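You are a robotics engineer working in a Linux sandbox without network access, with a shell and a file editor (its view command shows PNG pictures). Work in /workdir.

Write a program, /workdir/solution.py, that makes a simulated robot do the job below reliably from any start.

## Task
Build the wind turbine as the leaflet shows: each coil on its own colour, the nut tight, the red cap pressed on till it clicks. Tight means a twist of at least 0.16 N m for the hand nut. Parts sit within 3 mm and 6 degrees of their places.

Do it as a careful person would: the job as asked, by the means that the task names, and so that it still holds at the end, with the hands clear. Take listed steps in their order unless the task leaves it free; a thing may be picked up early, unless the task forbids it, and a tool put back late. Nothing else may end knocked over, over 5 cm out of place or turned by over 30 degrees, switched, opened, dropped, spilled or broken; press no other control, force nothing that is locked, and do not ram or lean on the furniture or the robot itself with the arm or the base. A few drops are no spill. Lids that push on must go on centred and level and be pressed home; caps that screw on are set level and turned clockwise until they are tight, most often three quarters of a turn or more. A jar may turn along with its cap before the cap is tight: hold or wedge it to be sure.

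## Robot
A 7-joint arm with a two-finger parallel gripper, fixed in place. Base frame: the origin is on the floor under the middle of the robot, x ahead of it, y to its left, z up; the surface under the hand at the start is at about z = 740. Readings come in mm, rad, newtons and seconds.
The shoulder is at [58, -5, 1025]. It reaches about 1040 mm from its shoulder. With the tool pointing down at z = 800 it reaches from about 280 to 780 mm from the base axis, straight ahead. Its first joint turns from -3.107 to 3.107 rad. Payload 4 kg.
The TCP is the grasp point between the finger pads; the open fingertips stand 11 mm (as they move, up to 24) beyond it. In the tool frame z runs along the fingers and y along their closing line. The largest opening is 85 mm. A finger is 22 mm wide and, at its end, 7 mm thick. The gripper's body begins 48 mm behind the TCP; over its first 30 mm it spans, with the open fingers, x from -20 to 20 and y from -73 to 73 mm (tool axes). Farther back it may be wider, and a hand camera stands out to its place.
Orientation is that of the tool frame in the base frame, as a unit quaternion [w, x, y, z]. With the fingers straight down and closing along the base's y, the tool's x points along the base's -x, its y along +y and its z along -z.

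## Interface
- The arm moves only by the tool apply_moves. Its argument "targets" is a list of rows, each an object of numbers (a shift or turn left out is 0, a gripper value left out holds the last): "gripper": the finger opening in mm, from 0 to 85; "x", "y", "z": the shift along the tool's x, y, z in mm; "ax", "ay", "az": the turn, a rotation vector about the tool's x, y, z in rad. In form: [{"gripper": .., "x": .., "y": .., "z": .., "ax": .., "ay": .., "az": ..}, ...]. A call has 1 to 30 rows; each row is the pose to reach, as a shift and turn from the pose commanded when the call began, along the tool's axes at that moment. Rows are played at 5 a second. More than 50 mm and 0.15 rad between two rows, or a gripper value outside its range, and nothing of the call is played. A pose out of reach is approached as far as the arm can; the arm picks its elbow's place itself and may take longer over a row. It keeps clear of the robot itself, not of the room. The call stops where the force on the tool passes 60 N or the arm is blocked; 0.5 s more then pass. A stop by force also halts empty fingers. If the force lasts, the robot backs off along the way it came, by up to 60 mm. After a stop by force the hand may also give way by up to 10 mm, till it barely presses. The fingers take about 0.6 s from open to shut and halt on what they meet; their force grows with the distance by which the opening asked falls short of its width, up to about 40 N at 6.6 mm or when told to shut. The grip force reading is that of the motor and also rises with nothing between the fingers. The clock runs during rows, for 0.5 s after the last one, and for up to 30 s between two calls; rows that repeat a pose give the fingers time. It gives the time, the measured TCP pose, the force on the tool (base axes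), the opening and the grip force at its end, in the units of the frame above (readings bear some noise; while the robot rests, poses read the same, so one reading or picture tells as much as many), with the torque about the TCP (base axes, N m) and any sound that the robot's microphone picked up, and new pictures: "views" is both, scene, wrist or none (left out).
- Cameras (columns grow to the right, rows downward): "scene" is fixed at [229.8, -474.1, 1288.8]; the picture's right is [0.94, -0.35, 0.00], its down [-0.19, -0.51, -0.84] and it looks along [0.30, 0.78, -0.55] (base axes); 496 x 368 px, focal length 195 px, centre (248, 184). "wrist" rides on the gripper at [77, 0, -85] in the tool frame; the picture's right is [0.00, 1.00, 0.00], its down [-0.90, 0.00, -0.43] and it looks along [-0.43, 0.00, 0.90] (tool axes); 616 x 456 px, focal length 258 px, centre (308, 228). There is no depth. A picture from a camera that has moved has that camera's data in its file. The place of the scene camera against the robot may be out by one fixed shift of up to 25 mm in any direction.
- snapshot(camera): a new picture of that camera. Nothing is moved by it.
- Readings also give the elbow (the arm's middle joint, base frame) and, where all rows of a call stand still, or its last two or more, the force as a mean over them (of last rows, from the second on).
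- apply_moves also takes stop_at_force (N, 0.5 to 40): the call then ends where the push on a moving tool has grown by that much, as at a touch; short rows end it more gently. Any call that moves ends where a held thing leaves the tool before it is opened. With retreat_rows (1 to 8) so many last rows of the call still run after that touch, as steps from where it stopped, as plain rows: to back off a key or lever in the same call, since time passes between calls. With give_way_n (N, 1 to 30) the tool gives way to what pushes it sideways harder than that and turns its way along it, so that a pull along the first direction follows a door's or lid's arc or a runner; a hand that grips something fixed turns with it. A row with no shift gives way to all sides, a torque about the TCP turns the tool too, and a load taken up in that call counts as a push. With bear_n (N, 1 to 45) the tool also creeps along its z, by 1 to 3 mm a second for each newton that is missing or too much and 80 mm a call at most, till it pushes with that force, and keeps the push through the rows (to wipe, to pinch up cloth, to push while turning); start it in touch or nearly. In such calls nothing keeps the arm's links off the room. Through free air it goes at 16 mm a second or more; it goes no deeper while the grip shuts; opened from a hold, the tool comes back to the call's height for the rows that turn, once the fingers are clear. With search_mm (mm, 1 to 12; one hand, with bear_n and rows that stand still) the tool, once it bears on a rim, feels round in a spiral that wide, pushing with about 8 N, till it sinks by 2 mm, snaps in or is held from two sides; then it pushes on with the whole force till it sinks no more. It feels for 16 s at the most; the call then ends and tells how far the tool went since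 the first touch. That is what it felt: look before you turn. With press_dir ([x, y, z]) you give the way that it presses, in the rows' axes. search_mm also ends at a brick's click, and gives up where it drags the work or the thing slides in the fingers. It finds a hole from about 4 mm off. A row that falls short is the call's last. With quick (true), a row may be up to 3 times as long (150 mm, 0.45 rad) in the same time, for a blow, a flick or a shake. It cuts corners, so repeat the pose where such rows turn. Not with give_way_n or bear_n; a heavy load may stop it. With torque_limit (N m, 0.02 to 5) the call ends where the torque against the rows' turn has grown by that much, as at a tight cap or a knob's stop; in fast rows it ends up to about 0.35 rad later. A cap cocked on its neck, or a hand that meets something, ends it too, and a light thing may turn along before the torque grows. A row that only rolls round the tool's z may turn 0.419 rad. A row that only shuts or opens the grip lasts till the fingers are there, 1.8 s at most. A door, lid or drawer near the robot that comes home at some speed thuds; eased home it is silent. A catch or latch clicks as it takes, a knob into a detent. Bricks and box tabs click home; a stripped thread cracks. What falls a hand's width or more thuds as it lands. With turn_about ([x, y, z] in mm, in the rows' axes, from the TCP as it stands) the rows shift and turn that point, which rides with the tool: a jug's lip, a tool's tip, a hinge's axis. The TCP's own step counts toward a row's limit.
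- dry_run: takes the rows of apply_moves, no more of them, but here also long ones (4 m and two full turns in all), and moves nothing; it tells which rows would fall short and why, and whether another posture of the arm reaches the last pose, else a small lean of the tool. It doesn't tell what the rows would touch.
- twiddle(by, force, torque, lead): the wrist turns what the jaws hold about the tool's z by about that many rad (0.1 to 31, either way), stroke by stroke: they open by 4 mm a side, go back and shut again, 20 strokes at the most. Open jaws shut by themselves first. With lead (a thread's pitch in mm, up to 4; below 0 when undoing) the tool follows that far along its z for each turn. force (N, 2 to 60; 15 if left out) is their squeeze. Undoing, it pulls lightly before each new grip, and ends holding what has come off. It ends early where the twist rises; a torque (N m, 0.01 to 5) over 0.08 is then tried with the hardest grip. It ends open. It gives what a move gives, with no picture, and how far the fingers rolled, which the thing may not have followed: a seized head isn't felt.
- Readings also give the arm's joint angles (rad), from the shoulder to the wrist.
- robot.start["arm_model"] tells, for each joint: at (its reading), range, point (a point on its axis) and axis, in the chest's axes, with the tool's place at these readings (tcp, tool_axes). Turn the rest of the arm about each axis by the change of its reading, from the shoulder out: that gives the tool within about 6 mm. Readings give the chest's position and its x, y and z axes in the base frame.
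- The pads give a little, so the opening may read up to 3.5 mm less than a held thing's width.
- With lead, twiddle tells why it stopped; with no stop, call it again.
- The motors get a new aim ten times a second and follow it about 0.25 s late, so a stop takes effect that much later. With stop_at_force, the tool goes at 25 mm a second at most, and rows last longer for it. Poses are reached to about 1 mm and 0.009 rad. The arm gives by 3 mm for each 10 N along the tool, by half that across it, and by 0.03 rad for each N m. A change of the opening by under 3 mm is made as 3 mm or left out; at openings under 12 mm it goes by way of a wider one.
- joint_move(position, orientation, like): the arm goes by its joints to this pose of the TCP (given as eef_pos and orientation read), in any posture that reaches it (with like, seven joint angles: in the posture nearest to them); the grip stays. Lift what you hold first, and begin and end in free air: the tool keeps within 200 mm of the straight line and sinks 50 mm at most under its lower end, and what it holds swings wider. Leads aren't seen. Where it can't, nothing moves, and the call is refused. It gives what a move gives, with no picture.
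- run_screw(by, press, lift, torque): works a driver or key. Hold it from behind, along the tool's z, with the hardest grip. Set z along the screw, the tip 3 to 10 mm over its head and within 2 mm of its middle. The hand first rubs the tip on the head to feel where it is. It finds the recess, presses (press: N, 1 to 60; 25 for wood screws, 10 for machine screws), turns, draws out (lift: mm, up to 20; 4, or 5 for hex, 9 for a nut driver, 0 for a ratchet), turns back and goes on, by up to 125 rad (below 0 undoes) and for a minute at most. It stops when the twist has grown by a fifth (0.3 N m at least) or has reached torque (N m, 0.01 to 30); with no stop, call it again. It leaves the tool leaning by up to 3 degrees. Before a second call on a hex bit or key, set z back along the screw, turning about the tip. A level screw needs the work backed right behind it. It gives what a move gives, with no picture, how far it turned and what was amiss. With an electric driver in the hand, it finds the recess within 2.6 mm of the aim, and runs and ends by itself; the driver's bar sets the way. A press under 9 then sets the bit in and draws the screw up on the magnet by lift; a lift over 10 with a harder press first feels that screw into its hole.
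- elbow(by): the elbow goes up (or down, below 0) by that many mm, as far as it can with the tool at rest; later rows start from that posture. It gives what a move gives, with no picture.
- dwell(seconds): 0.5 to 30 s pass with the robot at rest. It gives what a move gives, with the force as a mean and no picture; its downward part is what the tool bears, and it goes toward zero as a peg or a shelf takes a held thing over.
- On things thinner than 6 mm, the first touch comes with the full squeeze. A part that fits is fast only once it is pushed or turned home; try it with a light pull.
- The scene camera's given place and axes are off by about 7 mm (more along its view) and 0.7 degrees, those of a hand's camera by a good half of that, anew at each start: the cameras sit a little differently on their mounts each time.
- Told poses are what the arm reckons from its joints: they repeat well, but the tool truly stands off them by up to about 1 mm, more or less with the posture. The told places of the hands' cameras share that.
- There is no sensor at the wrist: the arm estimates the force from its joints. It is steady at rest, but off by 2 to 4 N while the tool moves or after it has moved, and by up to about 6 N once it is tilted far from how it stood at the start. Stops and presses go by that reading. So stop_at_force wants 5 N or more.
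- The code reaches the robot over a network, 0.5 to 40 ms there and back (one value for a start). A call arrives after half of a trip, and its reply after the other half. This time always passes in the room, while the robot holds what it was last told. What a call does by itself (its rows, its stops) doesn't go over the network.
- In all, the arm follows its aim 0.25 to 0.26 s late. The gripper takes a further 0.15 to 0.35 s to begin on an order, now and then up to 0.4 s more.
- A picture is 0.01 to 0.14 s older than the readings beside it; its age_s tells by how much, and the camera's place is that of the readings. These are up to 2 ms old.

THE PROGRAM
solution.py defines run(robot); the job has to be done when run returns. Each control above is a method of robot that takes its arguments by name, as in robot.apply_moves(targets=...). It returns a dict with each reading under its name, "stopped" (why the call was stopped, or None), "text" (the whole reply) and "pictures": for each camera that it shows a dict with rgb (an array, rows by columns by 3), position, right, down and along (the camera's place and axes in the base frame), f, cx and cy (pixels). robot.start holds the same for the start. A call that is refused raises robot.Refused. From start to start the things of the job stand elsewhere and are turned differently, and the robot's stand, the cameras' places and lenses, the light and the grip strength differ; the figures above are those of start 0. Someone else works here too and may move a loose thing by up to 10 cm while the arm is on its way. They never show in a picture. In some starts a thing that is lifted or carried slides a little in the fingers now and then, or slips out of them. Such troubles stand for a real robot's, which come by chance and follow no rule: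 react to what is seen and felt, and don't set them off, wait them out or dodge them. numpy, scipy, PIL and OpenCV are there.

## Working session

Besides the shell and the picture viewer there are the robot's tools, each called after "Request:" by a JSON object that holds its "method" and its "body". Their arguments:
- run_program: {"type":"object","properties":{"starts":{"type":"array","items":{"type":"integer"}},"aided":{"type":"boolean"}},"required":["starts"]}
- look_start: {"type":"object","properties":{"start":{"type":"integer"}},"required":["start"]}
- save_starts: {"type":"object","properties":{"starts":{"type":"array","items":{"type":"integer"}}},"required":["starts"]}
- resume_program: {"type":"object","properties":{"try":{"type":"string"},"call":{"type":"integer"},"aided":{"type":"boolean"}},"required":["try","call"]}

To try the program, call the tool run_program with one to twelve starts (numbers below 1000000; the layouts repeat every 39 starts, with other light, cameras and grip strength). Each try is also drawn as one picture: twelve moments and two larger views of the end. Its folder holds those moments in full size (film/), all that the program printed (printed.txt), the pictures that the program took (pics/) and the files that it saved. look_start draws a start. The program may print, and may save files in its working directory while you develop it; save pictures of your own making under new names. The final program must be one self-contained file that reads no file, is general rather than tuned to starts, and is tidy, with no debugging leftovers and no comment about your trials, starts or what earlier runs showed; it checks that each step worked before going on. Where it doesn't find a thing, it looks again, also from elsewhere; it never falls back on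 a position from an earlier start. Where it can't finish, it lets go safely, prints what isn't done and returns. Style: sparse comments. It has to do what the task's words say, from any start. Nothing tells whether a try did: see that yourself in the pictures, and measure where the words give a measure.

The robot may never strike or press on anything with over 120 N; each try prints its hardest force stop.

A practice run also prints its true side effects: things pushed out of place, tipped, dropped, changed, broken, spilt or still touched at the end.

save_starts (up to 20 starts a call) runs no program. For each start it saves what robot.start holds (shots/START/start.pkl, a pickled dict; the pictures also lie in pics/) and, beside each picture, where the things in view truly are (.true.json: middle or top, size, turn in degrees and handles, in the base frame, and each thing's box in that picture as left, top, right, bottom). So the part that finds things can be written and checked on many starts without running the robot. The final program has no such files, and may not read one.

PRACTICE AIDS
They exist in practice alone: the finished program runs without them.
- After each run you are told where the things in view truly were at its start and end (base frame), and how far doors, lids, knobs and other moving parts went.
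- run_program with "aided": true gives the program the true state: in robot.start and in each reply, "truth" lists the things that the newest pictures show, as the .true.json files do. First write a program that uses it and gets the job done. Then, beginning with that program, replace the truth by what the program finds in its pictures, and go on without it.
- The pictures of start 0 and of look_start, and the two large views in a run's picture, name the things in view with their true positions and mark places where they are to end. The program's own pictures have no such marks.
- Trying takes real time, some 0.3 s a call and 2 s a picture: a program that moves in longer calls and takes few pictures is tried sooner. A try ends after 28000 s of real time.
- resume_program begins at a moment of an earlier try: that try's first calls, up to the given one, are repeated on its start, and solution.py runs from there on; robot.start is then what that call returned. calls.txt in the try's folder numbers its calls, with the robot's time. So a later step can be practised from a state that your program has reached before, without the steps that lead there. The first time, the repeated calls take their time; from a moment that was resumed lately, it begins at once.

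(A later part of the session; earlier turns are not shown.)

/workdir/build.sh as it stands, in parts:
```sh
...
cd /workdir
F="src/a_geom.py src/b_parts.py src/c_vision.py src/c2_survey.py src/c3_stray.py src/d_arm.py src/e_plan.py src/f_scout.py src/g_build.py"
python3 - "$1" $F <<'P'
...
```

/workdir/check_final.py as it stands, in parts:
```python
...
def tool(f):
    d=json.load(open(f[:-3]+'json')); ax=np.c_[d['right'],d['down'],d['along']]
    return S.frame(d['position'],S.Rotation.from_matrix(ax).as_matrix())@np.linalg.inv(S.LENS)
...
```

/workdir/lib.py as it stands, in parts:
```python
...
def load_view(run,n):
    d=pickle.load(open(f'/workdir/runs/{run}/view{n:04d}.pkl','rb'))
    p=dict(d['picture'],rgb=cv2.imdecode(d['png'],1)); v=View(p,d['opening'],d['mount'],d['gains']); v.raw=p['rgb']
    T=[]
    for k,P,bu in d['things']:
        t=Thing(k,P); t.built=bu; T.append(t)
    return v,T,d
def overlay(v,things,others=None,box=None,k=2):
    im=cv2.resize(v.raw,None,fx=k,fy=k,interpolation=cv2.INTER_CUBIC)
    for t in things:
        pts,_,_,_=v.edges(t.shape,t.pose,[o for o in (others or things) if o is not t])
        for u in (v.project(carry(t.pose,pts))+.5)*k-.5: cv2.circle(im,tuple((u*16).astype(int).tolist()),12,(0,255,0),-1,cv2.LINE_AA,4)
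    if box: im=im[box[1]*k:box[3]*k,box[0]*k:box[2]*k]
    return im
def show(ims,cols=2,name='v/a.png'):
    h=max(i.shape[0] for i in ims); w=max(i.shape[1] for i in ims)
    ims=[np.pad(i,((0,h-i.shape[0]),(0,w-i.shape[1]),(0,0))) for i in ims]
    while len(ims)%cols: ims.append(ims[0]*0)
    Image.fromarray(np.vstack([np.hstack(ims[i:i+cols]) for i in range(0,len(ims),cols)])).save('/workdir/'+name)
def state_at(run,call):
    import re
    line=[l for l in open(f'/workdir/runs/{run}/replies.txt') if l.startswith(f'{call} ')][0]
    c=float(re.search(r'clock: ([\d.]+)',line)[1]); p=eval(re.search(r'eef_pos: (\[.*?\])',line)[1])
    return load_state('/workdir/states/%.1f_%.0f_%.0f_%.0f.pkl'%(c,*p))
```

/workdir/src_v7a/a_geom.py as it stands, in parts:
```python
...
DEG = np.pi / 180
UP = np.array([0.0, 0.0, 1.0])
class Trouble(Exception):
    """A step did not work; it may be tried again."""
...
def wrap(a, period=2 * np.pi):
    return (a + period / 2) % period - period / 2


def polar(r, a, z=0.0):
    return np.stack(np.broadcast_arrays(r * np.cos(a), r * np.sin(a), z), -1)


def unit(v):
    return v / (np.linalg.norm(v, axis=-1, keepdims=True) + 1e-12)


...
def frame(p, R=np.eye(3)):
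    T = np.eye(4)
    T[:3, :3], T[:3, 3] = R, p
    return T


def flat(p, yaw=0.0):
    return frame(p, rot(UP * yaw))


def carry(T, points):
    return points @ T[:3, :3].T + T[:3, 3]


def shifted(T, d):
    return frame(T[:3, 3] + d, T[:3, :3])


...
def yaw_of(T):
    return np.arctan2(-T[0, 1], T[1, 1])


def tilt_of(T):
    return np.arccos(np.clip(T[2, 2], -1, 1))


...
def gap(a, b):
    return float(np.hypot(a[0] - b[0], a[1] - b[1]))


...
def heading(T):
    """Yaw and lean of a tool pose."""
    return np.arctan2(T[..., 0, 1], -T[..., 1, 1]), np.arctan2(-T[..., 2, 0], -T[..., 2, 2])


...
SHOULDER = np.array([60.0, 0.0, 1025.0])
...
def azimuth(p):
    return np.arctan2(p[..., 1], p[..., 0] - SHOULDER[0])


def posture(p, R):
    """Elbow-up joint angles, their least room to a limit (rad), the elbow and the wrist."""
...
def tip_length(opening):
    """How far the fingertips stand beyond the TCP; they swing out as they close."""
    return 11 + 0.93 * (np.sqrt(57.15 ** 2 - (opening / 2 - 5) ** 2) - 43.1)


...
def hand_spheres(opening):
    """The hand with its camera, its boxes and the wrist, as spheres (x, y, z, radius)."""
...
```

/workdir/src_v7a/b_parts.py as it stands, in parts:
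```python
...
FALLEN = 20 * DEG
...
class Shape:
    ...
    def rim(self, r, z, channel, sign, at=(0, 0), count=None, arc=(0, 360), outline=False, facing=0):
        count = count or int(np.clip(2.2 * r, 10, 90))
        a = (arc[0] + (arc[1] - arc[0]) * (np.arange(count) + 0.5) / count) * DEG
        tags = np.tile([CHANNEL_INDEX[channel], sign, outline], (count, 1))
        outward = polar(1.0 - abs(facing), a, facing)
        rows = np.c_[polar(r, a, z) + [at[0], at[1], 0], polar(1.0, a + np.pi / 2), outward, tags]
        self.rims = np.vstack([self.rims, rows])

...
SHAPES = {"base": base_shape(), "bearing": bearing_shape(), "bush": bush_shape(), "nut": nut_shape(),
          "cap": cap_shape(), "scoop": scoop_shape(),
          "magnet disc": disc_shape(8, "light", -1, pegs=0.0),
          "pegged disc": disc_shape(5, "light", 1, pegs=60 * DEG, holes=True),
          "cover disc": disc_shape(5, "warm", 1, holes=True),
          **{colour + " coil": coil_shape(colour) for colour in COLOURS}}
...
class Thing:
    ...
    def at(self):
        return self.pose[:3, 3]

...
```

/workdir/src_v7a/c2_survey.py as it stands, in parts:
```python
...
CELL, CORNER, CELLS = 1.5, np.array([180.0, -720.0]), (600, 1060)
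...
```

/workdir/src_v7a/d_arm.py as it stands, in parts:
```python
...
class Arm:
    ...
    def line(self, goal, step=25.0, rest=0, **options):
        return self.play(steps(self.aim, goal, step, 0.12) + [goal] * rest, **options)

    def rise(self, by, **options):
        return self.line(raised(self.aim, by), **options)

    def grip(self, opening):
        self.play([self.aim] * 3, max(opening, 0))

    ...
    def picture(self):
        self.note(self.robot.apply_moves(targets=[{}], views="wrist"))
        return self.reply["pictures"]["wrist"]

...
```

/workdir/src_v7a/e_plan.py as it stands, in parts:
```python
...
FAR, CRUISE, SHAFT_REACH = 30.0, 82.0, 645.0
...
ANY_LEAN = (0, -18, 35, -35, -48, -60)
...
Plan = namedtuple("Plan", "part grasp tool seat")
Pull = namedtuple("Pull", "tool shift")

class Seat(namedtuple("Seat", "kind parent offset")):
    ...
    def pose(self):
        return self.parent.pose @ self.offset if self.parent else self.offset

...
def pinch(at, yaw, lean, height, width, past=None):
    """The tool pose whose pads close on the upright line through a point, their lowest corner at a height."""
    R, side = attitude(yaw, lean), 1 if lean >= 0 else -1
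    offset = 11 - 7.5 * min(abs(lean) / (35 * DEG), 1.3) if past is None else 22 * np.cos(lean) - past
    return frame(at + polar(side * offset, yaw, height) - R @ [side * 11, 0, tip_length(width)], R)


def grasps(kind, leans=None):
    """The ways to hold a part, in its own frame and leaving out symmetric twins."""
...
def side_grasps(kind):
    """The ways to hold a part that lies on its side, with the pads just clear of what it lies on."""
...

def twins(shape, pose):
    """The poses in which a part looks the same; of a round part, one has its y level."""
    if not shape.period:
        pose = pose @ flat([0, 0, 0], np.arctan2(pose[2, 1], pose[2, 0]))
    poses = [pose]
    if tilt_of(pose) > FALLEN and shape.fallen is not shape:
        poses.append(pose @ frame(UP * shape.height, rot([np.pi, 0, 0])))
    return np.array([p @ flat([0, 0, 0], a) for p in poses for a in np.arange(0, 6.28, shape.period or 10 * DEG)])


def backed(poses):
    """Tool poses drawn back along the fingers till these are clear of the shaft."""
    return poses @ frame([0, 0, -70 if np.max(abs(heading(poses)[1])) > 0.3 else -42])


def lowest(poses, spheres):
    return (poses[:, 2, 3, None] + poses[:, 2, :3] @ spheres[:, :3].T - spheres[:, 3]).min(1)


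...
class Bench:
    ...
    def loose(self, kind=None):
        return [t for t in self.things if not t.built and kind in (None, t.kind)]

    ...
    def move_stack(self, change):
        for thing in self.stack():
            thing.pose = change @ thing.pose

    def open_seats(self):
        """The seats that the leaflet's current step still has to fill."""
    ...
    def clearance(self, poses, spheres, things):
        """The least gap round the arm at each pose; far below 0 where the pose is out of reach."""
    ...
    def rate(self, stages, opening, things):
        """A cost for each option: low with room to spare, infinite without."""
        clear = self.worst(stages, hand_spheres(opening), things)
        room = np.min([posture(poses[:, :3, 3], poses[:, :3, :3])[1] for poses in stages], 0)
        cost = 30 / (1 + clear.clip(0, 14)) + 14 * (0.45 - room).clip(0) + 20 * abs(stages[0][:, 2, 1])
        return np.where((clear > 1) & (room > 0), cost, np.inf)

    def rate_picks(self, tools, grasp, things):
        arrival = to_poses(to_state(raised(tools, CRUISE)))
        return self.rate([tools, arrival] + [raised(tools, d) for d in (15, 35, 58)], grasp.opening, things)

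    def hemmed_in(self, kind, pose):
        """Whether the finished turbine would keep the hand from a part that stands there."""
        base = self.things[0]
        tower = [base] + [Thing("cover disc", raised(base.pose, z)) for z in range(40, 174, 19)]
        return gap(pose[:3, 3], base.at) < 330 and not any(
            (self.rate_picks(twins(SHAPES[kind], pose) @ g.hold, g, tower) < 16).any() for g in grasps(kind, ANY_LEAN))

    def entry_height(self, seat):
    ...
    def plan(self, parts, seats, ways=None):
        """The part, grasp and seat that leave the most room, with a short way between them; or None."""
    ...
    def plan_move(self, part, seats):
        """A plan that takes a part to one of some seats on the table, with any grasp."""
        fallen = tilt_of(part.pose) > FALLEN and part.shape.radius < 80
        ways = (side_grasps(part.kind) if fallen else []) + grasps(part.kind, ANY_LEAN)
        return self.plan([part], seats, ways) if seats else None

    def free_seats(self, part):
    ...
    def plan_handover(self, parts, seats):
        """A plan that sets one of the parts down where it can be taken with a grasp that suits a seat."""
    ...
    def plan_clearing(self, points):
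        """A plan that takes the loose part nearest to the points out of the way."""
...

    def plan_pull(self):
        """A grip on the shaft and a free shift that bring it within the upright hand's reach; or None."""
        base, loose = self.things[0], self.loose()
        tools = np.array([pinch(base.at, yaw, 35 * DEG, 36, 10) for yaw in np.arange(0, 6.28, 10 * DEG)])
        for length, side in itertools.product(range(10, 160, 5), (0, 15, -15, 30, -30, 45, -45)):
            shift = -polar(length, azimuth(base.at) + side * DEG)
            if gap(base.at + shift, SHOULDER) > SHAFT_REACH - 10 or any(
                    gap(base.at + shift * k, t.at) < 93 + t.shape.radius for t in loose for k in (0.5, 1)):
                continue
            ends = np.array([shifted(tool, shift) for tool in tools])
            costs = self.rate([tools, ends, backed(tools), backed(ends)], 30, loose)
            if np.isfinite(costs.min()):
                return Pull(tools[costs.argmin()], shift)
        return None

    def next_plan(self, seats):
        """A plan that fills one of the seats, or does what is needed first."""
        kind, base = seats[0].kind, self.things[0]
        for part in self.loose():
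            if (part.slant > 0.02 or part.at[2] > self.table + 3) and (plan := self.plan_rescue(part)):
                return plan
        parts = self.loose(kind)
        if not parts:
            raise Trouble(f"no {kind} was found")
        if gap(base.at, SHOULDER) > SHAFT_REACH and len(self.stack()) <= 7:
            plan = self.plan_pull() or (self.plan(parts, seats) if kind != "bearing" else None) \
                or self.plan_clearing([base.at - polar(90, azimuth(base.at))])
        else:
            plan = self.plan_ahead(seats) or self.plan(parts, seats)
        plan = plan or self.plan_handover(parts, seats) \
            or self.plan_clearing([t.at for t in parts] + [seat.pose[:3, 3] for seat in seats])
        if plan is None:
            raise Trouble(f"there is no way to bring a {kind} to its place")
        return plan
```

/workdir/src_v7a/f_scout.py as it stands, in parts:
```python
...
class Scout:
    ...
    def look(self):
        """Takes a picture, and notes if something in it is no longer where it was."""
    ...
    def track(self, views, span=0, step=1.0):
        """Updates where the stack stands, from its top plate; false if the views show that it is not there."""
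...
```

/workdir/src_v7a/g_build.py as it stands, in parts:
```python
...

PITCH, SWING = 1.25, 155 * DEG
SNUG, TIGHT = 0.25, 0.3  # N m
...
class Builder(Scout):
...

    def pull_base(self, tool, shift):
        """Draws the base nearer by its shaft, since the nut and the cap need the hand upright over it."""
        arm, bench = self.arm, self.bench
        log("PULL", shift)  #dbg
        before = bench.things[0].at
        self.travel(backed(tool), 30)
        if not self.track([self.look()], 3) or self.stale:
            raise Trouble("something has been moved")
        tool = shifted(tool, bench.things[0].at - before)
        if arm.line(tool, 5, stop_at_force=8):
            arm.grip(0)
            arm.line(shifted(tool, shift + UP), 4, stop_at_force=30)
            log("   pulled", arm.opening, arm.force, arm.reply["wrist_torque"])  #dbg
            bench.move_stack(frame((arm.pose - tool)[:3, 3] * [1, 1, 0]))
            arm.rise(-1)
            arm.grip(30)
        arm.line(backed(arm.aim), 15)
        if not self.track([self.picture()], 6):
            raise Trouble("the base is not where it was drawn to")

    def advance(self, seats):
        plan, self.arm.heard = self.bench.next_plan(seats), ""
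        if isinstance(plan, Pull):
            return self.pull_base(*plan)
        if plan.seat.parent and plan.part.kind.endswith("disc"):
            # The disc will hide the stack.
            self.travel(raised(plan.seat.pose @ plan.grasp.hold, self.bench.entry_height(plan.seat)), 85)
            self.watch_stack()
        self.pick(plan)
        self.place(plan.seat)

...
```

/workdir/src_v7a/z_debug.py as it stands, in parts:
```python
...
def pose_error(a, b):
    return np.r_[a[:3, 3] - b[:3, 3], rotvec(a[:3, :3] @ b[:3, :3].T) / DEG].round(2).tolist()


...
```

```bash
cd /workdir; python3 - <<'E'
p='src/e_plan.py'; s=open(p).read()
def rep(a,b):
    global s
    assert s.count(a)==1,a
    s=s.replace(a,b)
rep('''def twins(shape, pose):''','''def all_grasps(part):
    fallen = tilt_of(part.pose) > FALLEN and part.shape.radius < 80
    return (side_grasps(part.kind) if fallen else []) + grasps(part.kind, ANY_LEAN)


def twins(shape, pose):''')
rep('''    def hemmed_in(self, kind, pose):
''','''    def pickable(self, part, things):
        poses = twins(part.shape, part.pose)
        return any((self.rate_picks(poses @ g.hold, g, things) < 16).any() for g in all_grasps(part))

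    def hemmed_in(self, kind, pose):
''')
rep('''        return gap(pose[:3, 3], base.at) < 330 and not any(
            (self.rate_picks(twins(SHAPES[kind], pose) @ g.hold, g, tower) < 16).any() for g in grasps(kind, ANY_LEAN))
''','''        return gap(pose[:3, 3], base.at) < 330 and not self.pickable(Thing(kind, pose), tower)
''')
rep('''        fallen = tilt_of(part.pose) > FALLEN and part.shape.radius < 80
        ways = (side_grasps(part.kind) if fallen else []) + grasps(part.kind, ANY_LEAN)
        return self.plan([part], seats, ways) if seats else None
''','''        return self.plan([part], seats, all_grasps(part)) if seats else None
''')
a=s.index("    def plan_pull(self):"); b=s.index("    def next_plan(self, seats):")
s=s[:a]+'''    def free_shifts(self, lengths, sides):
        """The shifts of the stack that keep it clear of the rest and within the upright hand's reach."""
        base, edge = self.things[0], distance_transform_edt(self.bare) * CELL

        def room(p):
            return edge[tuple(((p[:2] - CORNER) / CELL).astype(int))]

        for length, side in itertools.product(lengths, sides):
            shift = -polar(length, azimuth(base.at) + side * DEG)
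            way = base.at + shift * np.linspace(0.2, 1, 5)[:, None]
            clear = all(gap(p, t.at) > min(93 + t.shape.radius, gap(base.at, t.at)) for t in self.loose() for p in way)
            if clear and 450 < gap(way[-1], SHOULDER) < SHAFT_REACH - 10 and room(way[-1]) > min(room(base.at), 130):
                yield shift

    def plan_pull(self, shifts):
        """A grip on the shaft, just over the built parts, with the first of the shifts that it allows; or None."""
        base = self.things[0]
        height = max([34] + [t.at[2] + t.shape.height - base.at[2] for t in self.stack()[1:]]) + 2
        tools = np.array([pinch(base.at, yaw, 35 * DEG, height, 10) for yaw in np.arange(0, 6.28, 10 * DEG)])
        for shift in shifts:
            ends = np.array([shifted(tool, shift) for tool in tools])
            costs = self.rate([tools, ends, backed(tools), backed(ends)], 30, self.loose())
            if np.isfinite(costs.min()):
                return Pull(tools[costs.argmin()], shift)
        return None

    def plan_way(self, parts):
        """A pull that takes the stack away from a part that it keeps the hand from; or None."""
        def frees(part, shift):
            stack = [Thing(t.kind, shifted(t.pose, shift)) for t in self.stack()]
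            return self.pickable(part, stack + [t for t in self.loose() if t is not part])

        for part in parts:
            if 85 < gap(part.middle, self.things[0].at) < 330 and not frees(part, 0):
                shifts = self.free_shifts(range(30, 200, 30), sorted(range(-180, 180, 30), key=abs))
                if plan := self.plan_pull(s for s in shifts if frees(part, s) and frees(part, 0.8 * s)):
                    return plan
        return None

'''+s[b:]
rep('''            plan = self.plan_pull() or (self.plan(parts, seats) if kind != "bearing" else None) \\
                or self.plan_clearing([base.at - polar(90, azimuth(base.at))])
''','''            plan = self.plan_pull(self.free_shifts(range(10, 160, 5), (0, 15, -15, 30, -30, 45, -45))) \\
                or (self.plan(parts, seats) if kind != "bearing" else None) \\
                or self.plan_clearing([base.at - polar(90, azimuth(base.at))])
''')
rep('''        plan = plan or self.plan_handover(parts, seats) \\
''','''        plan = plan or self.plan_handover(parts, seats) or self.plan_way(parts) \\
''')
open(p,'w').write(s)
p='src/g_build.py'; s=open(p).read()
rep('''        """Draws the base nearer by its shaft, since the nut and the cap need the hand upright over it."""''','''        """Moves the stack by its shaft, lifted just enough not to tip it."""''')
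rep('''            arm.line(shifted(tool, shift + UP), 4, stop_at_force=30)
''','''            arm.rise(LIFT, step=3)
            log("   lifted", arm.opening, arm.force, pose_error(arm.pose, tool))  #dbg
            arm.line(shifted(tool, shift + UP * LIFT), 4, stop_at_force=30)
''')
rep('''            arm.rise(-1)
''','''            arm.rise(tool[2, 3] - arm.aim[2, 3], step=3)
            log("   lowered", arm.opening, arm.force, pose_error(arm.pose, tool))  #dbg
''')
rep('''"the base is not where it was drawn to"''','''"the base is not where it was moved to"''')
rep('''PITCH, SWING = 1.25, 155 * DEG''','''PITCH, SWING, LIFT = 1.25, 155 * DEG, 8.0''')
open(p,'w').write(s)
E
./build.sh; cat > t40.py <<'E'
from lib import *
def log(*a): pass
for run,call in (('036_start92',564),('036_start92',599),('021_start6',37),('021_start8',203),('024_start24',58),('027_start45',37),('027_start47',196)):
    b=state_at(run,call); B=b.bench; t0=time.time()
    p=B.next_plan(B.open_seats())
    print(run,call,type(p).__name__,(p.shift.round(1),p.tool[:3,3].round(),np.round(heading(p.tool),2)) if isinstance(p,Pull) else p.part.kind,round(time.time()-t0,1),'s')
    if run=='036_start92':
        B.move_stack(frame(p.shift))
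        q=B.next_plan(B.open_seats()); print('   then',type(q).__name__,getattr(q,'part',None) and (q.part.kind,q.seat.parent is not None))
E
OMP_NUM_THREADS=1 python3 t40.py; grep -h -B2 "SHORT.*body" runs/0{24,27,33,34,36}*/log.txt | grep travel | sed -E 's/.*travel//' | awk '{$1=$1};1' | sort | uniq -c | sort -rn | head -20
```

```text
2103 lines
plan bush 0 inf None
plan bush 6 inf None
plan bush 0 inf None
plan bush 6 inf None
036_start92 564 Pull (array([-11.2, -27.8,  -0. ]), array([688.,  97., 976.]), array([2.09, 0.61])) 2.2 s
plan bush 0 inf None
plan bush 6 19.6 [-48, -48]
   then Plan ('bush', False)
plan bush 0 inf None
plan bush 6 inf None
plan bush 0 inf None
plan bush 6 inf None
036_start92 599 Pull (array([-11.2, -27.8,  -0. ]), array([688.,  97., 976.]), array([2.09, 0.61])) 2.2 s
plan bush 0 inf None
plan bush 6 19.6 [-48, -48]
   then Plan ('bush', False)
021_start6 37 Pull (array([-30. ,  -1.4,  -0. ]), array([720.,  40., 802.]), array([1.75, 0.61])) 0.1 s
021_start8 203 Pull (array([-57.7, -16.4,  -0. ]), array([721., 196., 802.]), array([2.09, 0.61])) 0.1 s
024_start24 58 Pull (array([-64.6,  -7. ,  -0. ]), array([750.,  83., 802.]), array([2.09, 0.61])) 0.1 s
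027_start45 37 Pull (array([-30. ,  -1.4,  -0. ]), array([719.,  40., 802.]), array([1.75, 0.61])) 0.1 s
027_start47 196 Pull (array([-57.7, -16.5,  -0. ]), array([720., 197., 802.]), array([2.09, 0.61])) 0.1 s
      2 7 rows to [ 308.55 15.03 1040. -15.03 -25. ]
      1 7 rows to [ 332.71 19.31 1039.62 -19.31 -25. ]
      1 7 rows to [ 308.55 15.03 1040.81 -15.03 -25. ]
      1 7 rows to [ 308.55 15.03 1040.03 -15.03 -25. ]
      1 7 rows to [ 308.55 15.03 1039.33 -15.03 -25. ]
```

Request:
{"method": "resume_program", "body": {"try": "036_start92", "call": 564, "aided": true}}

```text
start 92: the program ran to its end; ended at 2148 s after 476 calls; force stops 0; side effects: none; picture: runs/037_start92/film.png
truly, at the start (base frame, mm): turbine base middle [647.0, 100.0, 864.0], turned -90.0 degrees; red coil middle [486.0, 393.0, 748.0], turned 105.0 degrees; yellow coil middle [453.0, 181.0, 748.0], turned -139.0 degrees; blue coil middle [464.0, 107.0, 748.0], turned -96.0 degrees; red coil middle [447.0, 249.0, 748.0], turned -122.0 degrees; yellow coil middle [445.0, 54.0, 748.0], turned -90.0 degrees; blue coil middle [513.0, 329.0, 748.0], turned -87.0 degrees; ball bearing middle [427.0, 341.0, 746.0], turned -161.0 degrees; magnet disc middle [652.0, 326.0, 753.0], turned -80.0 degrees; wind scoop middle [421.0, -55.0, 775.0], turned -15.0 degrees; wind scoop middle [614.0, -305.0, 775.0], turned -61.0 degrees; wind scoop middle [423.0, -269.0, 775.0], turned 139.0 degrees; wind scoop middle [509.0, -14.0, 775.0], turned -81.0 degrees; wind scoop middle [445.0, -135.0, 775.0], turned -100.0 degrees; wind scoop middle [523.0, -253.0, 775.0], turned -12.0 degrees; pegged disc middle [663.0, -105.0, 751.0], turned -8.0 degrees
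truly, at the end (base frame, mm): turbine base middle [674.0, 103.0, 864.0], turned -70.0 degrees; ball bearing middle [668.0, 100.0, 942.0], turned 176.0 degrees; magnet disc middle [667.0, 100.0, 793.0], turned -70.0 degrees; wind scoop middle [695.0, 57.0, 823.0], turned -70.0 degrees; wind scoop middle [644.0, 55.0, 888.0], turned -130.0 degrees; wind scoop middle [639.0, 142.0, 888.0], turned 110.0 degrees; wind scoop middle [617.0, 97.0, 823.0], turned 170.0 degrees; pegged disc middle [667.0, 100.0, 859.0], turned 50.0 degrees; cover disc middle [668.0, 100.0, 924.0], turned 50.0 degrees; hand nut middle [721.0, -338.0, 747.0], turned 129.0 degrees; rain cap middle [440.0, -339.0, 750.0], turned -102.0 degrees
Not done: stopped, since the base is not where it was moved to; not built in: 1 x bush, 1 x nut, 1 x cap
```

```bash
cd /workdir; grep -vE "   pic|travel|   found|plan bush|CHECK" runs/037_start92/log.txt | cut -c1-170 | head -60; grep -E "^(56[5-9]|57[0-6]) " runs/037_start92/replies.txt | sed -E 's/joint angles.*chest axes[^|]*//' | cut -c1-420
```

```text
[564 0s 891r] resumed from /workdir/states/1173.0_662_51_1020.pkl 1173.0 [662.3, 51.4, 1019.5]
[564 0s 893r] PULL [-11.19 -27.84  -0.  ]
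[567 1185s 901r]    track cover disc [-0.89, 1.34, 0.21, 0.0, 0.0, 2.06] 0.67 107
[570 1192s 925r]    lifted 9.9 [  4.9   0.1 -10.1] [0.59, 0.14, 0.27, 0.22, 0.48, -0.06]
[571 1194s 944r]    pulled 9.9 [ 6.6  6.3 -3.4] [0.54, -0.28, 0.16]
[572 1195s 954r]    lowered 9.9 [7.2 7.4 6.1] [-7.71, -20.66, 6.77, 0.65, -1.03, 0.63]
[575 1200s 1016r]    track cover disc [4.8, 6.52, -0.48, 0.0, 0.0, 6.57] 0.19 129
[575 1200s 1016r] TROUBLE the base is not where it was moved to 
[592 1229s 1039r]    track cover disc [-0.24, 0.43, -0.02, 0.0, 0.0, -0.0] 0.04 196
[592 1229s 1039r]    track cover disc [4.72, 4.69, -0.27, 0.0, 0.0, 7.45] 0.18 263
[592 1229s 1041r]    track cover disc [10.83, 18.04, -0.51, 0.0, 0.0, -3.65] 0.82 316
[594 1235s 1044r]    track cover disc [0.09, 0.24, 0.19, 0.0, 0.0, 0.16] 1.0 93
[594 1235s 1047r] SURVEY missing {}
[594 1235s 1048r] PULL [-23.66 -18.45  -0.  ]
[596 1244s 1054r]    track cover disc [-0.62, 0.96, 0.06, 0.0, 0.0, 0.23] 0.77 107
[599 1250s 1084r]    lifted 9.9 [ -1.6  -0.6 -13.1] [0.78, -0.6, 2.4, 0.29, 0.56, -0.02]
[600 1253s 1106r]    pulled 10.5 [ 8.5  6.1 -7.3] [0.54, -0.3, -0.11]
[601 1254s 1120r]    lowered 9.9 [7.9 7.3 2.2] [-18.22, -12.4, 9.8, 0.94, -1.95, 0.38]
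[604 1258s 1173r]    track cover disc [-0.37, 4.1, 0.18, 0.0, 0.0, -6.65] 0.08 130
[604 1258s 1173r] TROUBLE the base is not where it was moved to 
[623 1290s 1197r]    track cover disc [1.47, 0.87, 0.27, 0.0, 0.0, 0.0] 0.05 265
[623 1290s 1197r]    track cover disc [3.23, 4.44, -0.09, 0.0, 0.0, 5.15] 0.05 315
[623 1290s 1199r]    track cover disc [19.12, 12.82, -0.31, 0.0, 0.0, 0.21] 0.73 399
[625 1297s 1204r]    track cover disc [-0.11, 0.06, 0.39, 0.0, 0.0, -0.09] 1.0 105
[625 1297s 1207r] SURVEY missing {}
[625 1297s 1209r] PULL [-23.65 -18.46  -0.  ]
[627 1308s 1215r]    track cover disc [-0.72, 1.63, 0.12, 0.0, 0.0, 0.63] 0.74 110
[630 1314s 1236r]    lifted 9.9 [ -0.7   0.3 -12.3] [0.32, -0.73, 3.93, 0.25, 0.21, -0.39]
[631 1316s 1259r]    pulled 8.7 [ 8.   5.3 -1.8] [0.82, -0.32, 0.12]
[632 1317s 1271r]    lowered 8.1 [6.9 6.5 5.1] [-16.58, -10.83, 13.03, 1.0, -2.29, 0.56]
[635 1321s 1314r]    track cover disc [-0.75, 6.03, -0.03, 0.0, 0.0, -9.66] 0.1 133
[635 1321s 1314r] TROUBLE the base is not where it was moved to 
[664 1364s 1347r]    track cover disc [1.11, 1.16, 0.11, 0.0, 0.0, 0.0] 0.08 269
[664 1364s 1347r]    track cover disc [7.26, 7.87, -0.27, 0.0, 0.0, -8.87] 0.13 324
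[664 1364s 1350r]    track cover disc [18.88, 11.18, -0.27, 0.0, 0.0, 0.3] 0.81 408
[666 1370s 1354r]    track cover disc [-0.2, 0.1, 0.11, 0.0, 0.0, -0.24] 1.0 98
[666 1370s 1358r] SURVEY missing {}
[666 1370s 1361r] PULL [-23.63 -18.48  -0.  ]
[668 1384s 1369r]    track cover disc [-0.94, 1.5, 0.13, 0.0, 0.0, 0.65] 0.73 110
[671 1390s 1396r]    lifted 7.5 [ -1.9  -1.6 -12.6] [-0.09, 0.62, 7.35, 0.3, 0.12, -0.07]
[672 1392s 1418r]    pulled 8.4 [ 7.2  8.6 -2. ] [0.42, -0.5, 0.0]
[673 1394s 1430r]    lowered 8.1 [9.2 8.7 7.6] [-16.29, -10.38, 12.95, 1.22, -2.31, 0.95]
[676 1397s 1473r]    track cover disc [6.38, -0.54, 0.17, 0.0, 0.0, -5.85] 0.12 120
[676 1397s 1473r] TROUBLE the base is not where it was moved to 
[693 1429s 1494r]    track cover disc [0.51, -0.18, 0.09, 0.0, 0.0, 0.22] 0.09 192
[693 1429s 1495r]    track cover disc [7.1, 8.53, 0.77, 0.0, 0.0, -7.79] 0.16 252
[693 1429s 1496r]    track cover disc [17.75, 9.87, -0.33, 0.0, 0.0, 0.07] 0.82 316
[695 1435s 1500r]    track cover disc [0.27, 0.19, -0.05, 0.0, 0.0, 0.24] 1.0 97
[695 1435s 1503r] SURVEY missing {}
[695 1435s 1505r] PULL [-23.61 -18.5   -0.  ]
[697 1445s 1511r]    track cover disc [-0.53, 0.63, 0.28, 0.0, 0.0, 0.13] 0.78 108
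[700 1451s 1537r]    lifted 9.9 [  0.6  -0.4 -13.8] [0.4, 0.01, 2.81, 0.23, 0.32, 0.02]
[701 1453s 1560r]    pulled 8.4 [ 8.9  7.5 -1.9] [0.38, -0.37, 0.06]
[702 1454s 1573r]    lowered 8.1 [9.3 7.7 7. ] [-16.4, -11.09, 13.91, 1.16, -2.44, 0.8]
[705 1458s 1616r]    track cover disc [6.28, 0.06, 0.09, 0.0, 0.0, -6.18] 0.1 124
[705 1458s 1616r] TROUBLE the base is not where it was moved to 
[724 1492s 1640r]    track cover disc [1.28, 0.15, 0.26, 0.0, 0.0, -0.0] 0.05 253
[724 1492s 1640r]    track cover disc [6.62, 7.84, -0.04, 0.0, 0.0, -8.68] 0.12 302
[724 1492s 1643r]    track cover disc [17.95, 10.98, -0.27, 0.0, 0.0, 0.29] 0.74 398
[726 1500s 1648r]    track cover disc [-0.04, 0.12, 0.09, 0.0, 0.0, 0.06] 1.0 107
565 apply_moves {'targets': 30} clock: 1182.0 | eef_pos: [519.8, 4.6, 1031.6] | orientation: [0.094, 0.845, 0.502, -0.159] | ft_force: [0.9, 0.2, -1.5] | wrist_torque: [-0.09, 0.11, -0.03] | grip_width: 30.0 | grip_force: 0.0 | 
566 apply_moves {'targets': 9} clock: 1184.5 | eef_pos: [668.1, 131.5, 1033.3] | orientation: [0.26, 0.477, 0.826, -0.15] | ft_force: [0.4, -2.8, -1.3] | wrist_torque: [0.46, 0.12, 0.03] | grip_width: 30.0 | grip_force: 0.0 | 
567 apply_moves {'targets': 1, 'views': 'wrist'} clock: 1185.2 | eef_pos: [668.0, 131.1, 1033.4] | orientation: [0.26, 0.477, 0.826, -0.149] | ft_force: [0.7, -2.8, -1.4] | mean force: [0.56, -2.88, -1.39] | wrist_torque: [0.42, 0.15, 0.04] | grip_width: 30.0 | grip_force: 0.1 | 
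568 apply_moves {'targets': 14, 'stop_at_force': 8} clock: 1188.7 | eef_pos: [688.2, 96.9, 975.4] | orientation: [0.26, 0.478, 0.826, -0.15] | ft_force: [0.0, -1.6, -0.6] | wrist_torque: [0.44, -0.01, 0.04] | grip_width: 30.0 | grip_force: 0.1 | 
569 apply_moves {'targets': 3} clock: 1190.4 | eef_pos: [688.3, 98.2, 976.6] | orientation: [0.26, 0.477, 0.826, -0.149] | ft_force: [3.3, -0.1, -1.4] | mean force: [2.15, -0.64, -1.2] | wrist_torque: [0.25, -0.15, -0.04] | grip_width: 9.9 | grip_force: 23.9 | 
570 apply_moves {'targets': 3} clock: 1191.5 | eef_pos: [688.3, 98.1, 976.7] | orientation: [0.257, 0.477, 0.827, -0.15] | ft_force: [4.9, 0.1, -10.1] | wrist_torque: [0.32, -0.14, -0.03] | grip_width: 9.9 | grip_force: 24.4 | 
571 apply_moves {'targets': 8, 'stop_at_force': 30} clock: 1193.6 | eef_pos: [679.0, 76.7, 983.7] | orientation: [0.262, 0.476, 0.828, -0.14] | ft_force: [6.6, 6.3, -3.4] | wrist_torque: [0.54, -0.28, 0.16] | grip_width: 9.9 | grip_force: 24.2 | 
572 apply_moves {'targets': 3} clock: 1194.7 | eef_pos: [680.0, 77.3, 983.2] | orientation: [0.267, 0.475, 0.827, -0.139] | ft_force: [7.2, 7.4, 6.1] | wrist_torque: [0.14, -0.3, 0.15] | grip_width: 9.9 | grip_force: 24.0 | 
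573 apply_moves {'targets': 3} clock: 1197.4 | eef_pos: [682.7, 86.2, 981.6] | orientation: [0.267, 0.469, 0.832, -0.13] | ft_force: [2.1, 2.4, -2.0] | mean force: [3.11, 3.24, -2.69] | wrist_torque: [0.2, -0.08, 0.04] | grip_width: 30.3 | grip_force: 2.1 | 
574 apply_moves {'targets': 5} clock: 1198.9 | eef_pos: [656.1, 104.6, 1033.9] | orientation: [0.261, 0.477, 0.826, -0.15] | ft_force: [1.1, -0.8, -2.3] | wrist_torque: [0.18, -0.07, -0.06] | grip_width: 29.7 | grip_force: 0.0 | 
575 apply_moves {'targets': 1, 'views': 'wrist'} clock: 1199.6 | eef_pos: [656.3, 104.3, 1033.5] | orientation: [0.261, 0.477, 0.826, -0.151] | ft_force: [1.1, -0.7, -2.3] | mean force: [1.03, -0.74, -2.4] | wrist_torque: [0.17, -0.05, -0.04] | grip_width: 29.7 | grip_force: 0.0 | 
576 apply_moves {'targets': 19} clock: 1204.2 | eef_pos: [366.6, -301.2, 1038.4] | orientation: [-0.003, 0.976, -0.002, 0.219] | ft_force: [-1.0, -0.3, -2.7] | wrist_torque: [0.22, -0.12, 0.03] | grip_width: 84.9 | grip_force: 0.0 | 
```

```bash
cd /workdir; cp src_v7a/g_build.py src/g_build.py; python3 - <<'E'
p='src/e_plan.py'; s=open(p).read()
def rep(a,b):
    global s
    assert s.count(a)==1,a
    s=s.replace(a,b)
rep('''Pull = namedtuple("Pull", "tool shift")''','''Shove = namedtuple("Shove", "tool shift opening")''')
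a=s.index("    def plan_pull(self, shifts):"); b=s.index("    def next_plan(self, seats):")
s=s[:a]+'''    def plan_shove(self, tools, shift, opening):
        """The roomiest of some tool poses from which to shift the stack; or None."""
        way = [np.array([shifted(tool, shift * k) for tool in tools]) for k in np.linspace(0, 1, 5)]
        costs = self.rate(way + [backed(way[0]), backed(way[-1])], 30, self.loose())
        return Shove(tools[costs.argmin()], shift, opening) if np.isfinite(costs.min()) else None

    def plan_pull(self):
        """A low grip on the shaft that draws it within reach, since the nut and the cap need the hand upright."""
        tools = np.array([pinch(self.things[0].at, yaw, 35 * DEG, 36, 10) for yaw in np.arange(0, 6.28, 10 * DEG)])
        for shift in self.free_shifts(range(10, 160, 5), (0, 15, -15, 30, -30, 45, -45)):
            if plan := self.plan_shove(tools, shift, 0):
                return plan
        return None

    def plan_push(self, parts):
        """Fingertips on the base's rim, beside its stub, that push the stack away from a part that it hems in."""
        base = self.things[0]

        def frees(part, shift):
            stack = [Thing(t.kind, shifted(t.pose, shift)) for t in self.stack()]
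            return self.pickable(part, stack + [t for t in self.loose() if t is not part])

        for part in (t for t in parts if 85 < gap(t.middle, base.at) < 330 and not frees(t, 0)):
            for shift in self.free_shifts(range(40, 200, 20), sorted(range(-180, 180, 15), key=abs)):
                yaw = np.arctan2(-shift[1], -shift[0])
                tool = pinch(base.at + polar(88, yaw), yaw, 30 * DEG, 2.5, 30, past=0)
                plan = abs(wrap(yaw - yaw_of(base.pose))) > 0.5 and self.plan_shove(tool[None], shift, 30)
                if plan and frees(part, shift) and frees(part, shift - 15 * unit(shift)):
                    return plan
        return None

'''+s[b:]
rep('''            plan = self.plan_pull(self.free_shifts(range(10, 160, 5), (0, 15, -15, 30, -30, 45, -45))) \\
                or (self.plan(parts, seats) if kind != "bearing" else None) \\
''','''            plan = self.plan_pull() or (self.plan(parts, seats) if kind != "bearing" else None) \\
''')
rep("self.plan_way(parts)","self.plan_push(parts)")
open(p,'w').write(s)
p='src/g_build.py'; s=open(p).read()
rep('''    def pull_base(self, tool, shift):
        """Draws the base nearer by its shaft, since the nut and the cap need the hand upright over it."""''','''    def shove(self, tool, shift, opening):
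        """Slides the stack over the table, by the foot of its shaft or by its rim."""''')
rep('''        if not self.track([self.look()], 3) or self.stale:
            raise Trouble("something has been moved")
        tool = shifted(tool, bench.things[0].at - before)
        if arm.line(tool, 5, stop_at_force=8):
            arm.grip(0)
''','''        if not self.track([self.look()], 3) or self.stale:
            raise Trouble("something has been moved")
        tool = shifted(tool, bench.things[0].at - before)
        if arm.line(tool, 5, stop_at_force=8):
            arm.grip(opening)
''')
rep('''        if not self.track([self.picture()], 6):
            raise Trouble("the base is not where it was drawn to")''','''        if not self.track([self.picture()], 8):
            raise Trouble("the base is not where it was slid to")''')
rep('''        if isinstance(plan, Pull):
            return self.pull_base(*plan)''','''        if isinstance(plan, Shove):
            return self.shove(*plan)''')
open(p,'w').write(s)
E
./build.sh; sed -i 's/isinstance(p,Pull)/isinstance(p,Shove)/' t40.py; OMP_NUM_THREADS=1 python3 t40.py | grep -v "^plan"; cat > t41.py <<'E'
from lib import *
b=state_at('036_start92',564); B=b.bench
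p=B.plan_push(B.loose('bush')); sp=hand_spheres(30)
for name,T in (('all',B.stack()),('upper',B.stack()[7:])):
    print(name,B.clearance(np.array([p.tool,backed(p.tool)]),sp,T), lowest(p.tool[None],sp)-B.table)
tip=carry(p.tool,np.array([[x,y,tip_length(30)] for x in (-11,11) for y in (-15,15)]))-B.things[0].at
print(np.hypot(tip[:,0],tip[:,1]),tip[:,2])
E
OMP_NUM_THREADS=1 python3 t41.py
```

```text
2105 lines
036_start92 564 Plan nut 1.6 sTraceback (most recent call last):
  File "/workdir/t40.py", line 8, in <module>
    B.move_stack(frame(p.shift))
                       ^^^^^^^
AttributeError: 'Plan' object has no attribute 'shift'
Traceback (most recent call last):
  File "/workdir/t41.py", line 5, in <module>
    print(name,B.clearance(np.array([p.tool,backed(p.tool)]),sp,T), lowest(p.tool[None],sp)-B.table)
                                     ^^^^^^
AttributeError: 'NoneType' object has no attribute 'tool'
```

```bash
cd /workdir; cat > t42.py <<'E'
from lib import *
b=state_at('036_start92',564); B=b.bench; base=B.things[0]; part=B.loose('bush')[0]; sp=hand_spheres(30)
for shift in B.free_shifts((40,100,160), sorted(range(-180,180,30),key=abs)):
    yaw=np.arctan2(-shift[1],-shift[0])
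    tool=pinch(base.at+polar(88,yaw),yaw,30*DEG,2.5,30,past=0)
    P=np.array([tool,backed(tool),shifted(tool,shift)])
    stack=[Thing(t.kind,shifted(t.pose,shift)) for t in B.stack()]
    print(shift.round(),round(yaw/DEG),'room',posture(P[:,:3,3],P[:,:3,:3])[1],'clear',B.clearance(P,sp,B.loose()),'low',lowest(P,sp)[0]-B.table,B.pickable(part,stack))
E
OMP_NUM_THREADS=1 python3 t42.py
```

```text
[-40.  -6.  -0.] 8 room [-0.3 -0.3 -0.3] clear [-99. -99. -99.] low 3.3387196615934727 False
[-37.  15.  -0.] -22 room [-0.3 -0.3 -0.3] clear [-99. -99. -99.] low 3.3387196615934727 False
[-31. -25.  -0.] 38 room [-0.3 -0.3 -0.3] clear [-99. -99. -99.] low 3.3387196615934727 True
[-15. -37.  -0.] 68 room [-0.3 -0.3 -0.3] clear [-99. -99. -99.] low 3.3387196615934727 True
[-99. -14.  -0.] 8 room [-0.3 -0.3 -0.3] clear [-99. -99. -99.] low 3.3387196615934727 True
[-93.  37.  -0.] -22 room [-0.3 -0.3 -0.3] clear [-99. -99. -99.] low 3.3387196615934727 True
[-79. -62.  -0.] 38 room [-0.3 -0.3 -0.3] clear [-99. -99. -99.] low 3.3387196615934727 True
[-62.  79.  -0.] -52 room [-0.3  -0.3  -0.23] clear [-99. -99. -99.] low 3.3387196615934727 False
[-37. -93.  -0.] 68 room [-0.3  -0.3  -0.23] clear [-99. -99. -99.] low 3.3387196615934727 True
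[-158.  -23.   -0.] 8 room [-0.3 -0.3 -0.3] clear [-99. -99. -99.] low 3.3387196615934727 True
[-148.   60.   -0.] -22 room [-0.3  -0.3  -0.08] clear [-99. -99. -99.] low 3.3387196615934727 True
[-126.  -99.   -0.] 38 room [-0.3  -0.3  -0.08] clear [-99. -99. -99.] low 3.3387196615934727 True
[-99. 126.  -0.] -52 room [-0.3  -0.3   0.36] clear [-99.   -99.    17.34] low 3.3387196615934727 True
[ -60. -148.   -0.] 68 room [-0.3  -0.3   0.36] clear [-99.   -99.    17.34] low 3.3387196615934727 True
```

```bash
cd /workdir; python3 - <<'E'
p='src/e_plan.py'; s=open(p).read()
def rep(a,b):
    global s
    assert s.count(a)==1,a
    s=s.replace(a,b)
rep('''    def free_shifts(self, lengths, sides):
        """The shifts of the stack that keep it clear of the rest and within the upright hand's reach."""''','''    def free_shifts(self, lengths, sides, reach):
        """The shifts of the stack that keep it clear of the rest and within a reach from the shoulder."""''')
rep("< SHAFT_REACH - 10 and room","< reach and room")
rep("(0, 15, -15, 30, -30, 45, -45)):","(0, 15, -15, 30, -30, 45, -45), SHAFT_REACH - 10):")
rep("sorted(range(-180, 180, 15), key=abs)):","sorted(range(-180, 180, 5), key=abs), SHAFT_REACH + 3):")
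open(p,'w').write(s)
E
./build.sh; OMP_NUM_THREADS=1 python3 t40.py | grep -v "^plan"; OMP_NUM_THREADS=1 python3 t41.py
cat > t43.py <<'E'
# a small part put at many places round the finished stack: is there always a way?
from lib import *
import lib
lib.log=lambda *a: None
b=state_at('036_start92',564); B=b.bench
part=B.loose('bush')[0]; home=B.things[0].at.copy()
for d in ([0,0,0],[-60,0,0],[-140,40,0]):
    B.move_stack(frame(home+d-B.things[0].at)); base=B.things[0]; out=[]
    for a in range(0,360,30):
        for r in (99,):
            part.pose=flat(base.at+polar(r,a*DEG)); t0=time.time()
            try: p=B.next_plan(B.open_seats()); w='S%d'%np.linalg.norm(p.shift) if isinstance(p,Shove) else p.part.kind
            except Trouble: w='NONE'
            out.append(f'{a}:{w}({time.time()-t0:.0f}s)')
    print(base.at.round(),*out,flush=True)
E
OMP_NUM_THREADS=1 timeout 500 python3 t43.py | grep -v "^plan"
```

```text
2105 lines
036_start92 564 Shove (array([  5.6, -39.6,  -0. ]), array([677., 198., 768.]), array([1.71, 0.52])) 1.7 s
   then Plan ('bush', True)
036_start92 599 Shove (array([  5.6, -39.6,  -0. ]), array([677., 198., 768.]), array([1.71, 0.52])) 1.7 s
   then Plan ('bush', True)
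021_start6 37 Shove (array([-30. ,  -1.4,  -0. ]), array([720.,  40., 802.]), array([1.75, 0.61])) 0.1 s
021_start8 203 Shove (array([-57.7, -16.4,  -0. ]), array([721., 196., 802.]), array([2.09, 0.61])) 0.1 s
024_start24 58 Shove (array([-64.6,  -7. ,  -0. ]), array([750.,  83., 802.]), array([2.09, 0.61])) 0.1 s
027_start45 37 Shove (array([-30. ,  -1.4,  -0. ]), array([719.,  40., 802.]), array([1.75, 0.61])) 0.1 s
027_start47 196 Shove (array([-57.7, -16.5,  -0. ]), array([720., 197., 802.]), array([2.09, 0.61])) 0.1 s
all [ 5.5 30. ] [3.34]
upper [16.56 30.  ] [3.34]
[ 89.27  89.27 108.1  108.1 ] [13.5 13.5  2.5  2.5]
[692.  90. 740.] 0:nut(3s) 30:S59(2s) 60:S40(2s) 90:bush(1s) 120:bush(0s) 150:bush(0s) 180:S40(3s) 210:bush(0s) 240:bush(0s) 270:bush(0s) 300:S40(2s) 330:S40(2s)
[632.  90. 740.] 0:S59(4s) 30:S39(2s) 60:S39(2s) 90:bush(0s) 120:bush(0s) 150:bush(0s) 180:S40(2s) 210:S40(2s) 240:bush(0s) 270:bush(0s) 300:S40(2s) 330:S40(2s)
[552. 130. 740.] 0:S40(2s) 30:S40(2s) 60:S40(2s) 90:bush(0s) 120:bush(0s) 150:bush(0s) 180:S40(2s) 210:S40(2s) 240:bush(0s) 270:bush(0s) 300:bush(0s) 330:S40(2s)
```

Request:
{"method": "resume_program", "body": {"try": "036_start92", "call": 564, "aided": true}}

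```text
start 92: the program ran to its end; ended at 2004 s after 373 calls; force stops 0; side effects: none; picture: runs/038_start92/film.png
truly, at the start (base frame, mm): turbine base middle [647.0, 100.0, 864.0], turned -90.0 degrees; red coil middle [486.0, 393.0, 748.0], turned 105.0 degrees; yellow coil middle [453.0, 181.0, 748.0], turned -139.0 degrees; blue coil middle [464.0, 107.0, 748.0], turned -96.0 degrees; red coil middle [447.0, 249.0, 748.0], turned -122.0 degrees; yellow coil middle [445.0, 54.0, 748.0], turned -90.0 degrees; blue coil middle [513.0, 329.0, 748.0], turned -87.0 degrees; ball bearing middle [427.0, 341.0, 746.0], turned -161.0 degrees; magnet disc middle [652.0, 326.0, 753.0], turned -80.0 degrees; wind scoop middle [421.0, -55.0, 775.0], turned -15.0 degrees; wind scoop middle [614.0, -305.0, 775.0], turned -61.0 degrees; wind scoop middle [423.0, -269.0, 775.0], turned 139.0 degrees; wind scoop middle [509.0, -14.0, 775.0], turned -81.0 degrees; wind scoop middle [445.0, -135.0, 775.0], turned -100.0 degrees; wind scoop middle [523.0, -253.0, 775.0], turned -12.0 degrees; pegged disc middle [663.0, -105.0, 751.0], turned -8.0 degrees
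truly, at the end (base frame, mm): turbine base middle [701.0, 90.0, 864.0], turned -89.0 degrees; ball bearing middle [693.0, 90.0, 942.0], turned 110.0 degrees; magnet disc middle [694.0, 90.0, 793.0], turned -89.0 degrees; wind scoop middle [743.0, 76.0, 888.0], turned -30.0 degrees; wind scoop middle [706.0, 41.0, 823.0], turned -89.0 degrees; wind scoop middle [658.0, 55.0, 888.0], turned -149.0 degrees; wind scoop middle [646.0, 103.0, 823.0], turned 151.0 degrees; pegged disc middle [694.0, 90.0, 859.0], turned 31.0 degrees; cover disc middle [693.0, 90.0, 924.0], turned 31.0 degrees; hand nut middle [721.0, -338.0, 747.0], turned 129.0 degrees; rain cap middle [440.0, -339.0, 750.0], turned -102.0 degrees
Not done: stopped, since something has been moved; not built in: 1 x bush, 1 x nut, 1 x cap
```

```bash
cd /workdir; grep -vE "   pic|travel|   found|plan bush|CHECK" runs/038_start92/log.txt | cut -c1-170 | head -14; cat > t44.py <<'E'
from lib import *
import re
n=[int(l[1:].split()[0]) for l in open('runs/038_start92/log.txt') if 'something has been' in l][0]
v,T,d=load_view('038_start92',n)
show([overlay(v,[t for t in T if t.kind in('base','cover disc','magnet disc','bush')],T,k=1),v.raw])
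E
OMP_NUM_THREADS=1 python3 t44.py
```

```text
[564 0s 1r] resumed from /workdir/states/1173.0_662_51_1020.pkl 1173.0 [662.3, 51.4, 1019.5]
[564 0s 2r] PULL [  5.64 -39.6   -0.  ]
[567 1186s 10r]    track cover disc [-3.0, -3.0, 0.0, 0.0, 0.0, 0.0] 0.0 0
[567 1186s 10r] TROUBLE something has been moved 
[586 1224s 39r]    track cover disc [-0.26, 0.02, -0.32, 0.0, 0.0, -0.0] 0.84 178
[588 1228s 42r]    track cover disc [0.2, -0.0, 0.2, 0.0, 0.0, 0.15] 1.0 105
[588 1228s 46r] SURVEY missing {}
[588 1228s 48r] PULL [ 14.11 -99.    -0.  ]
[590 1239s 55r]    track cover disc [-3.0, -3.0, 0.0, 0.0, 0.0, 0.0] 0.0 0
[590 1239s 55r] TROUBLE something has been moved 
[610 1279s 85r]    track cover disc [-0.11, -0.03, -0.39, 0.0, 0.0, -0.0] 0.77 210
[612 1285s 90r]    track cover disc [0.14, 0.16, 0.51, 0.0, 0.0, -0.19] 1.0 103
[612 1285s 93r] SURVEY missing {}
[612 1285s 95r] PULL [ 11.3 -79.2  -0. ]
```

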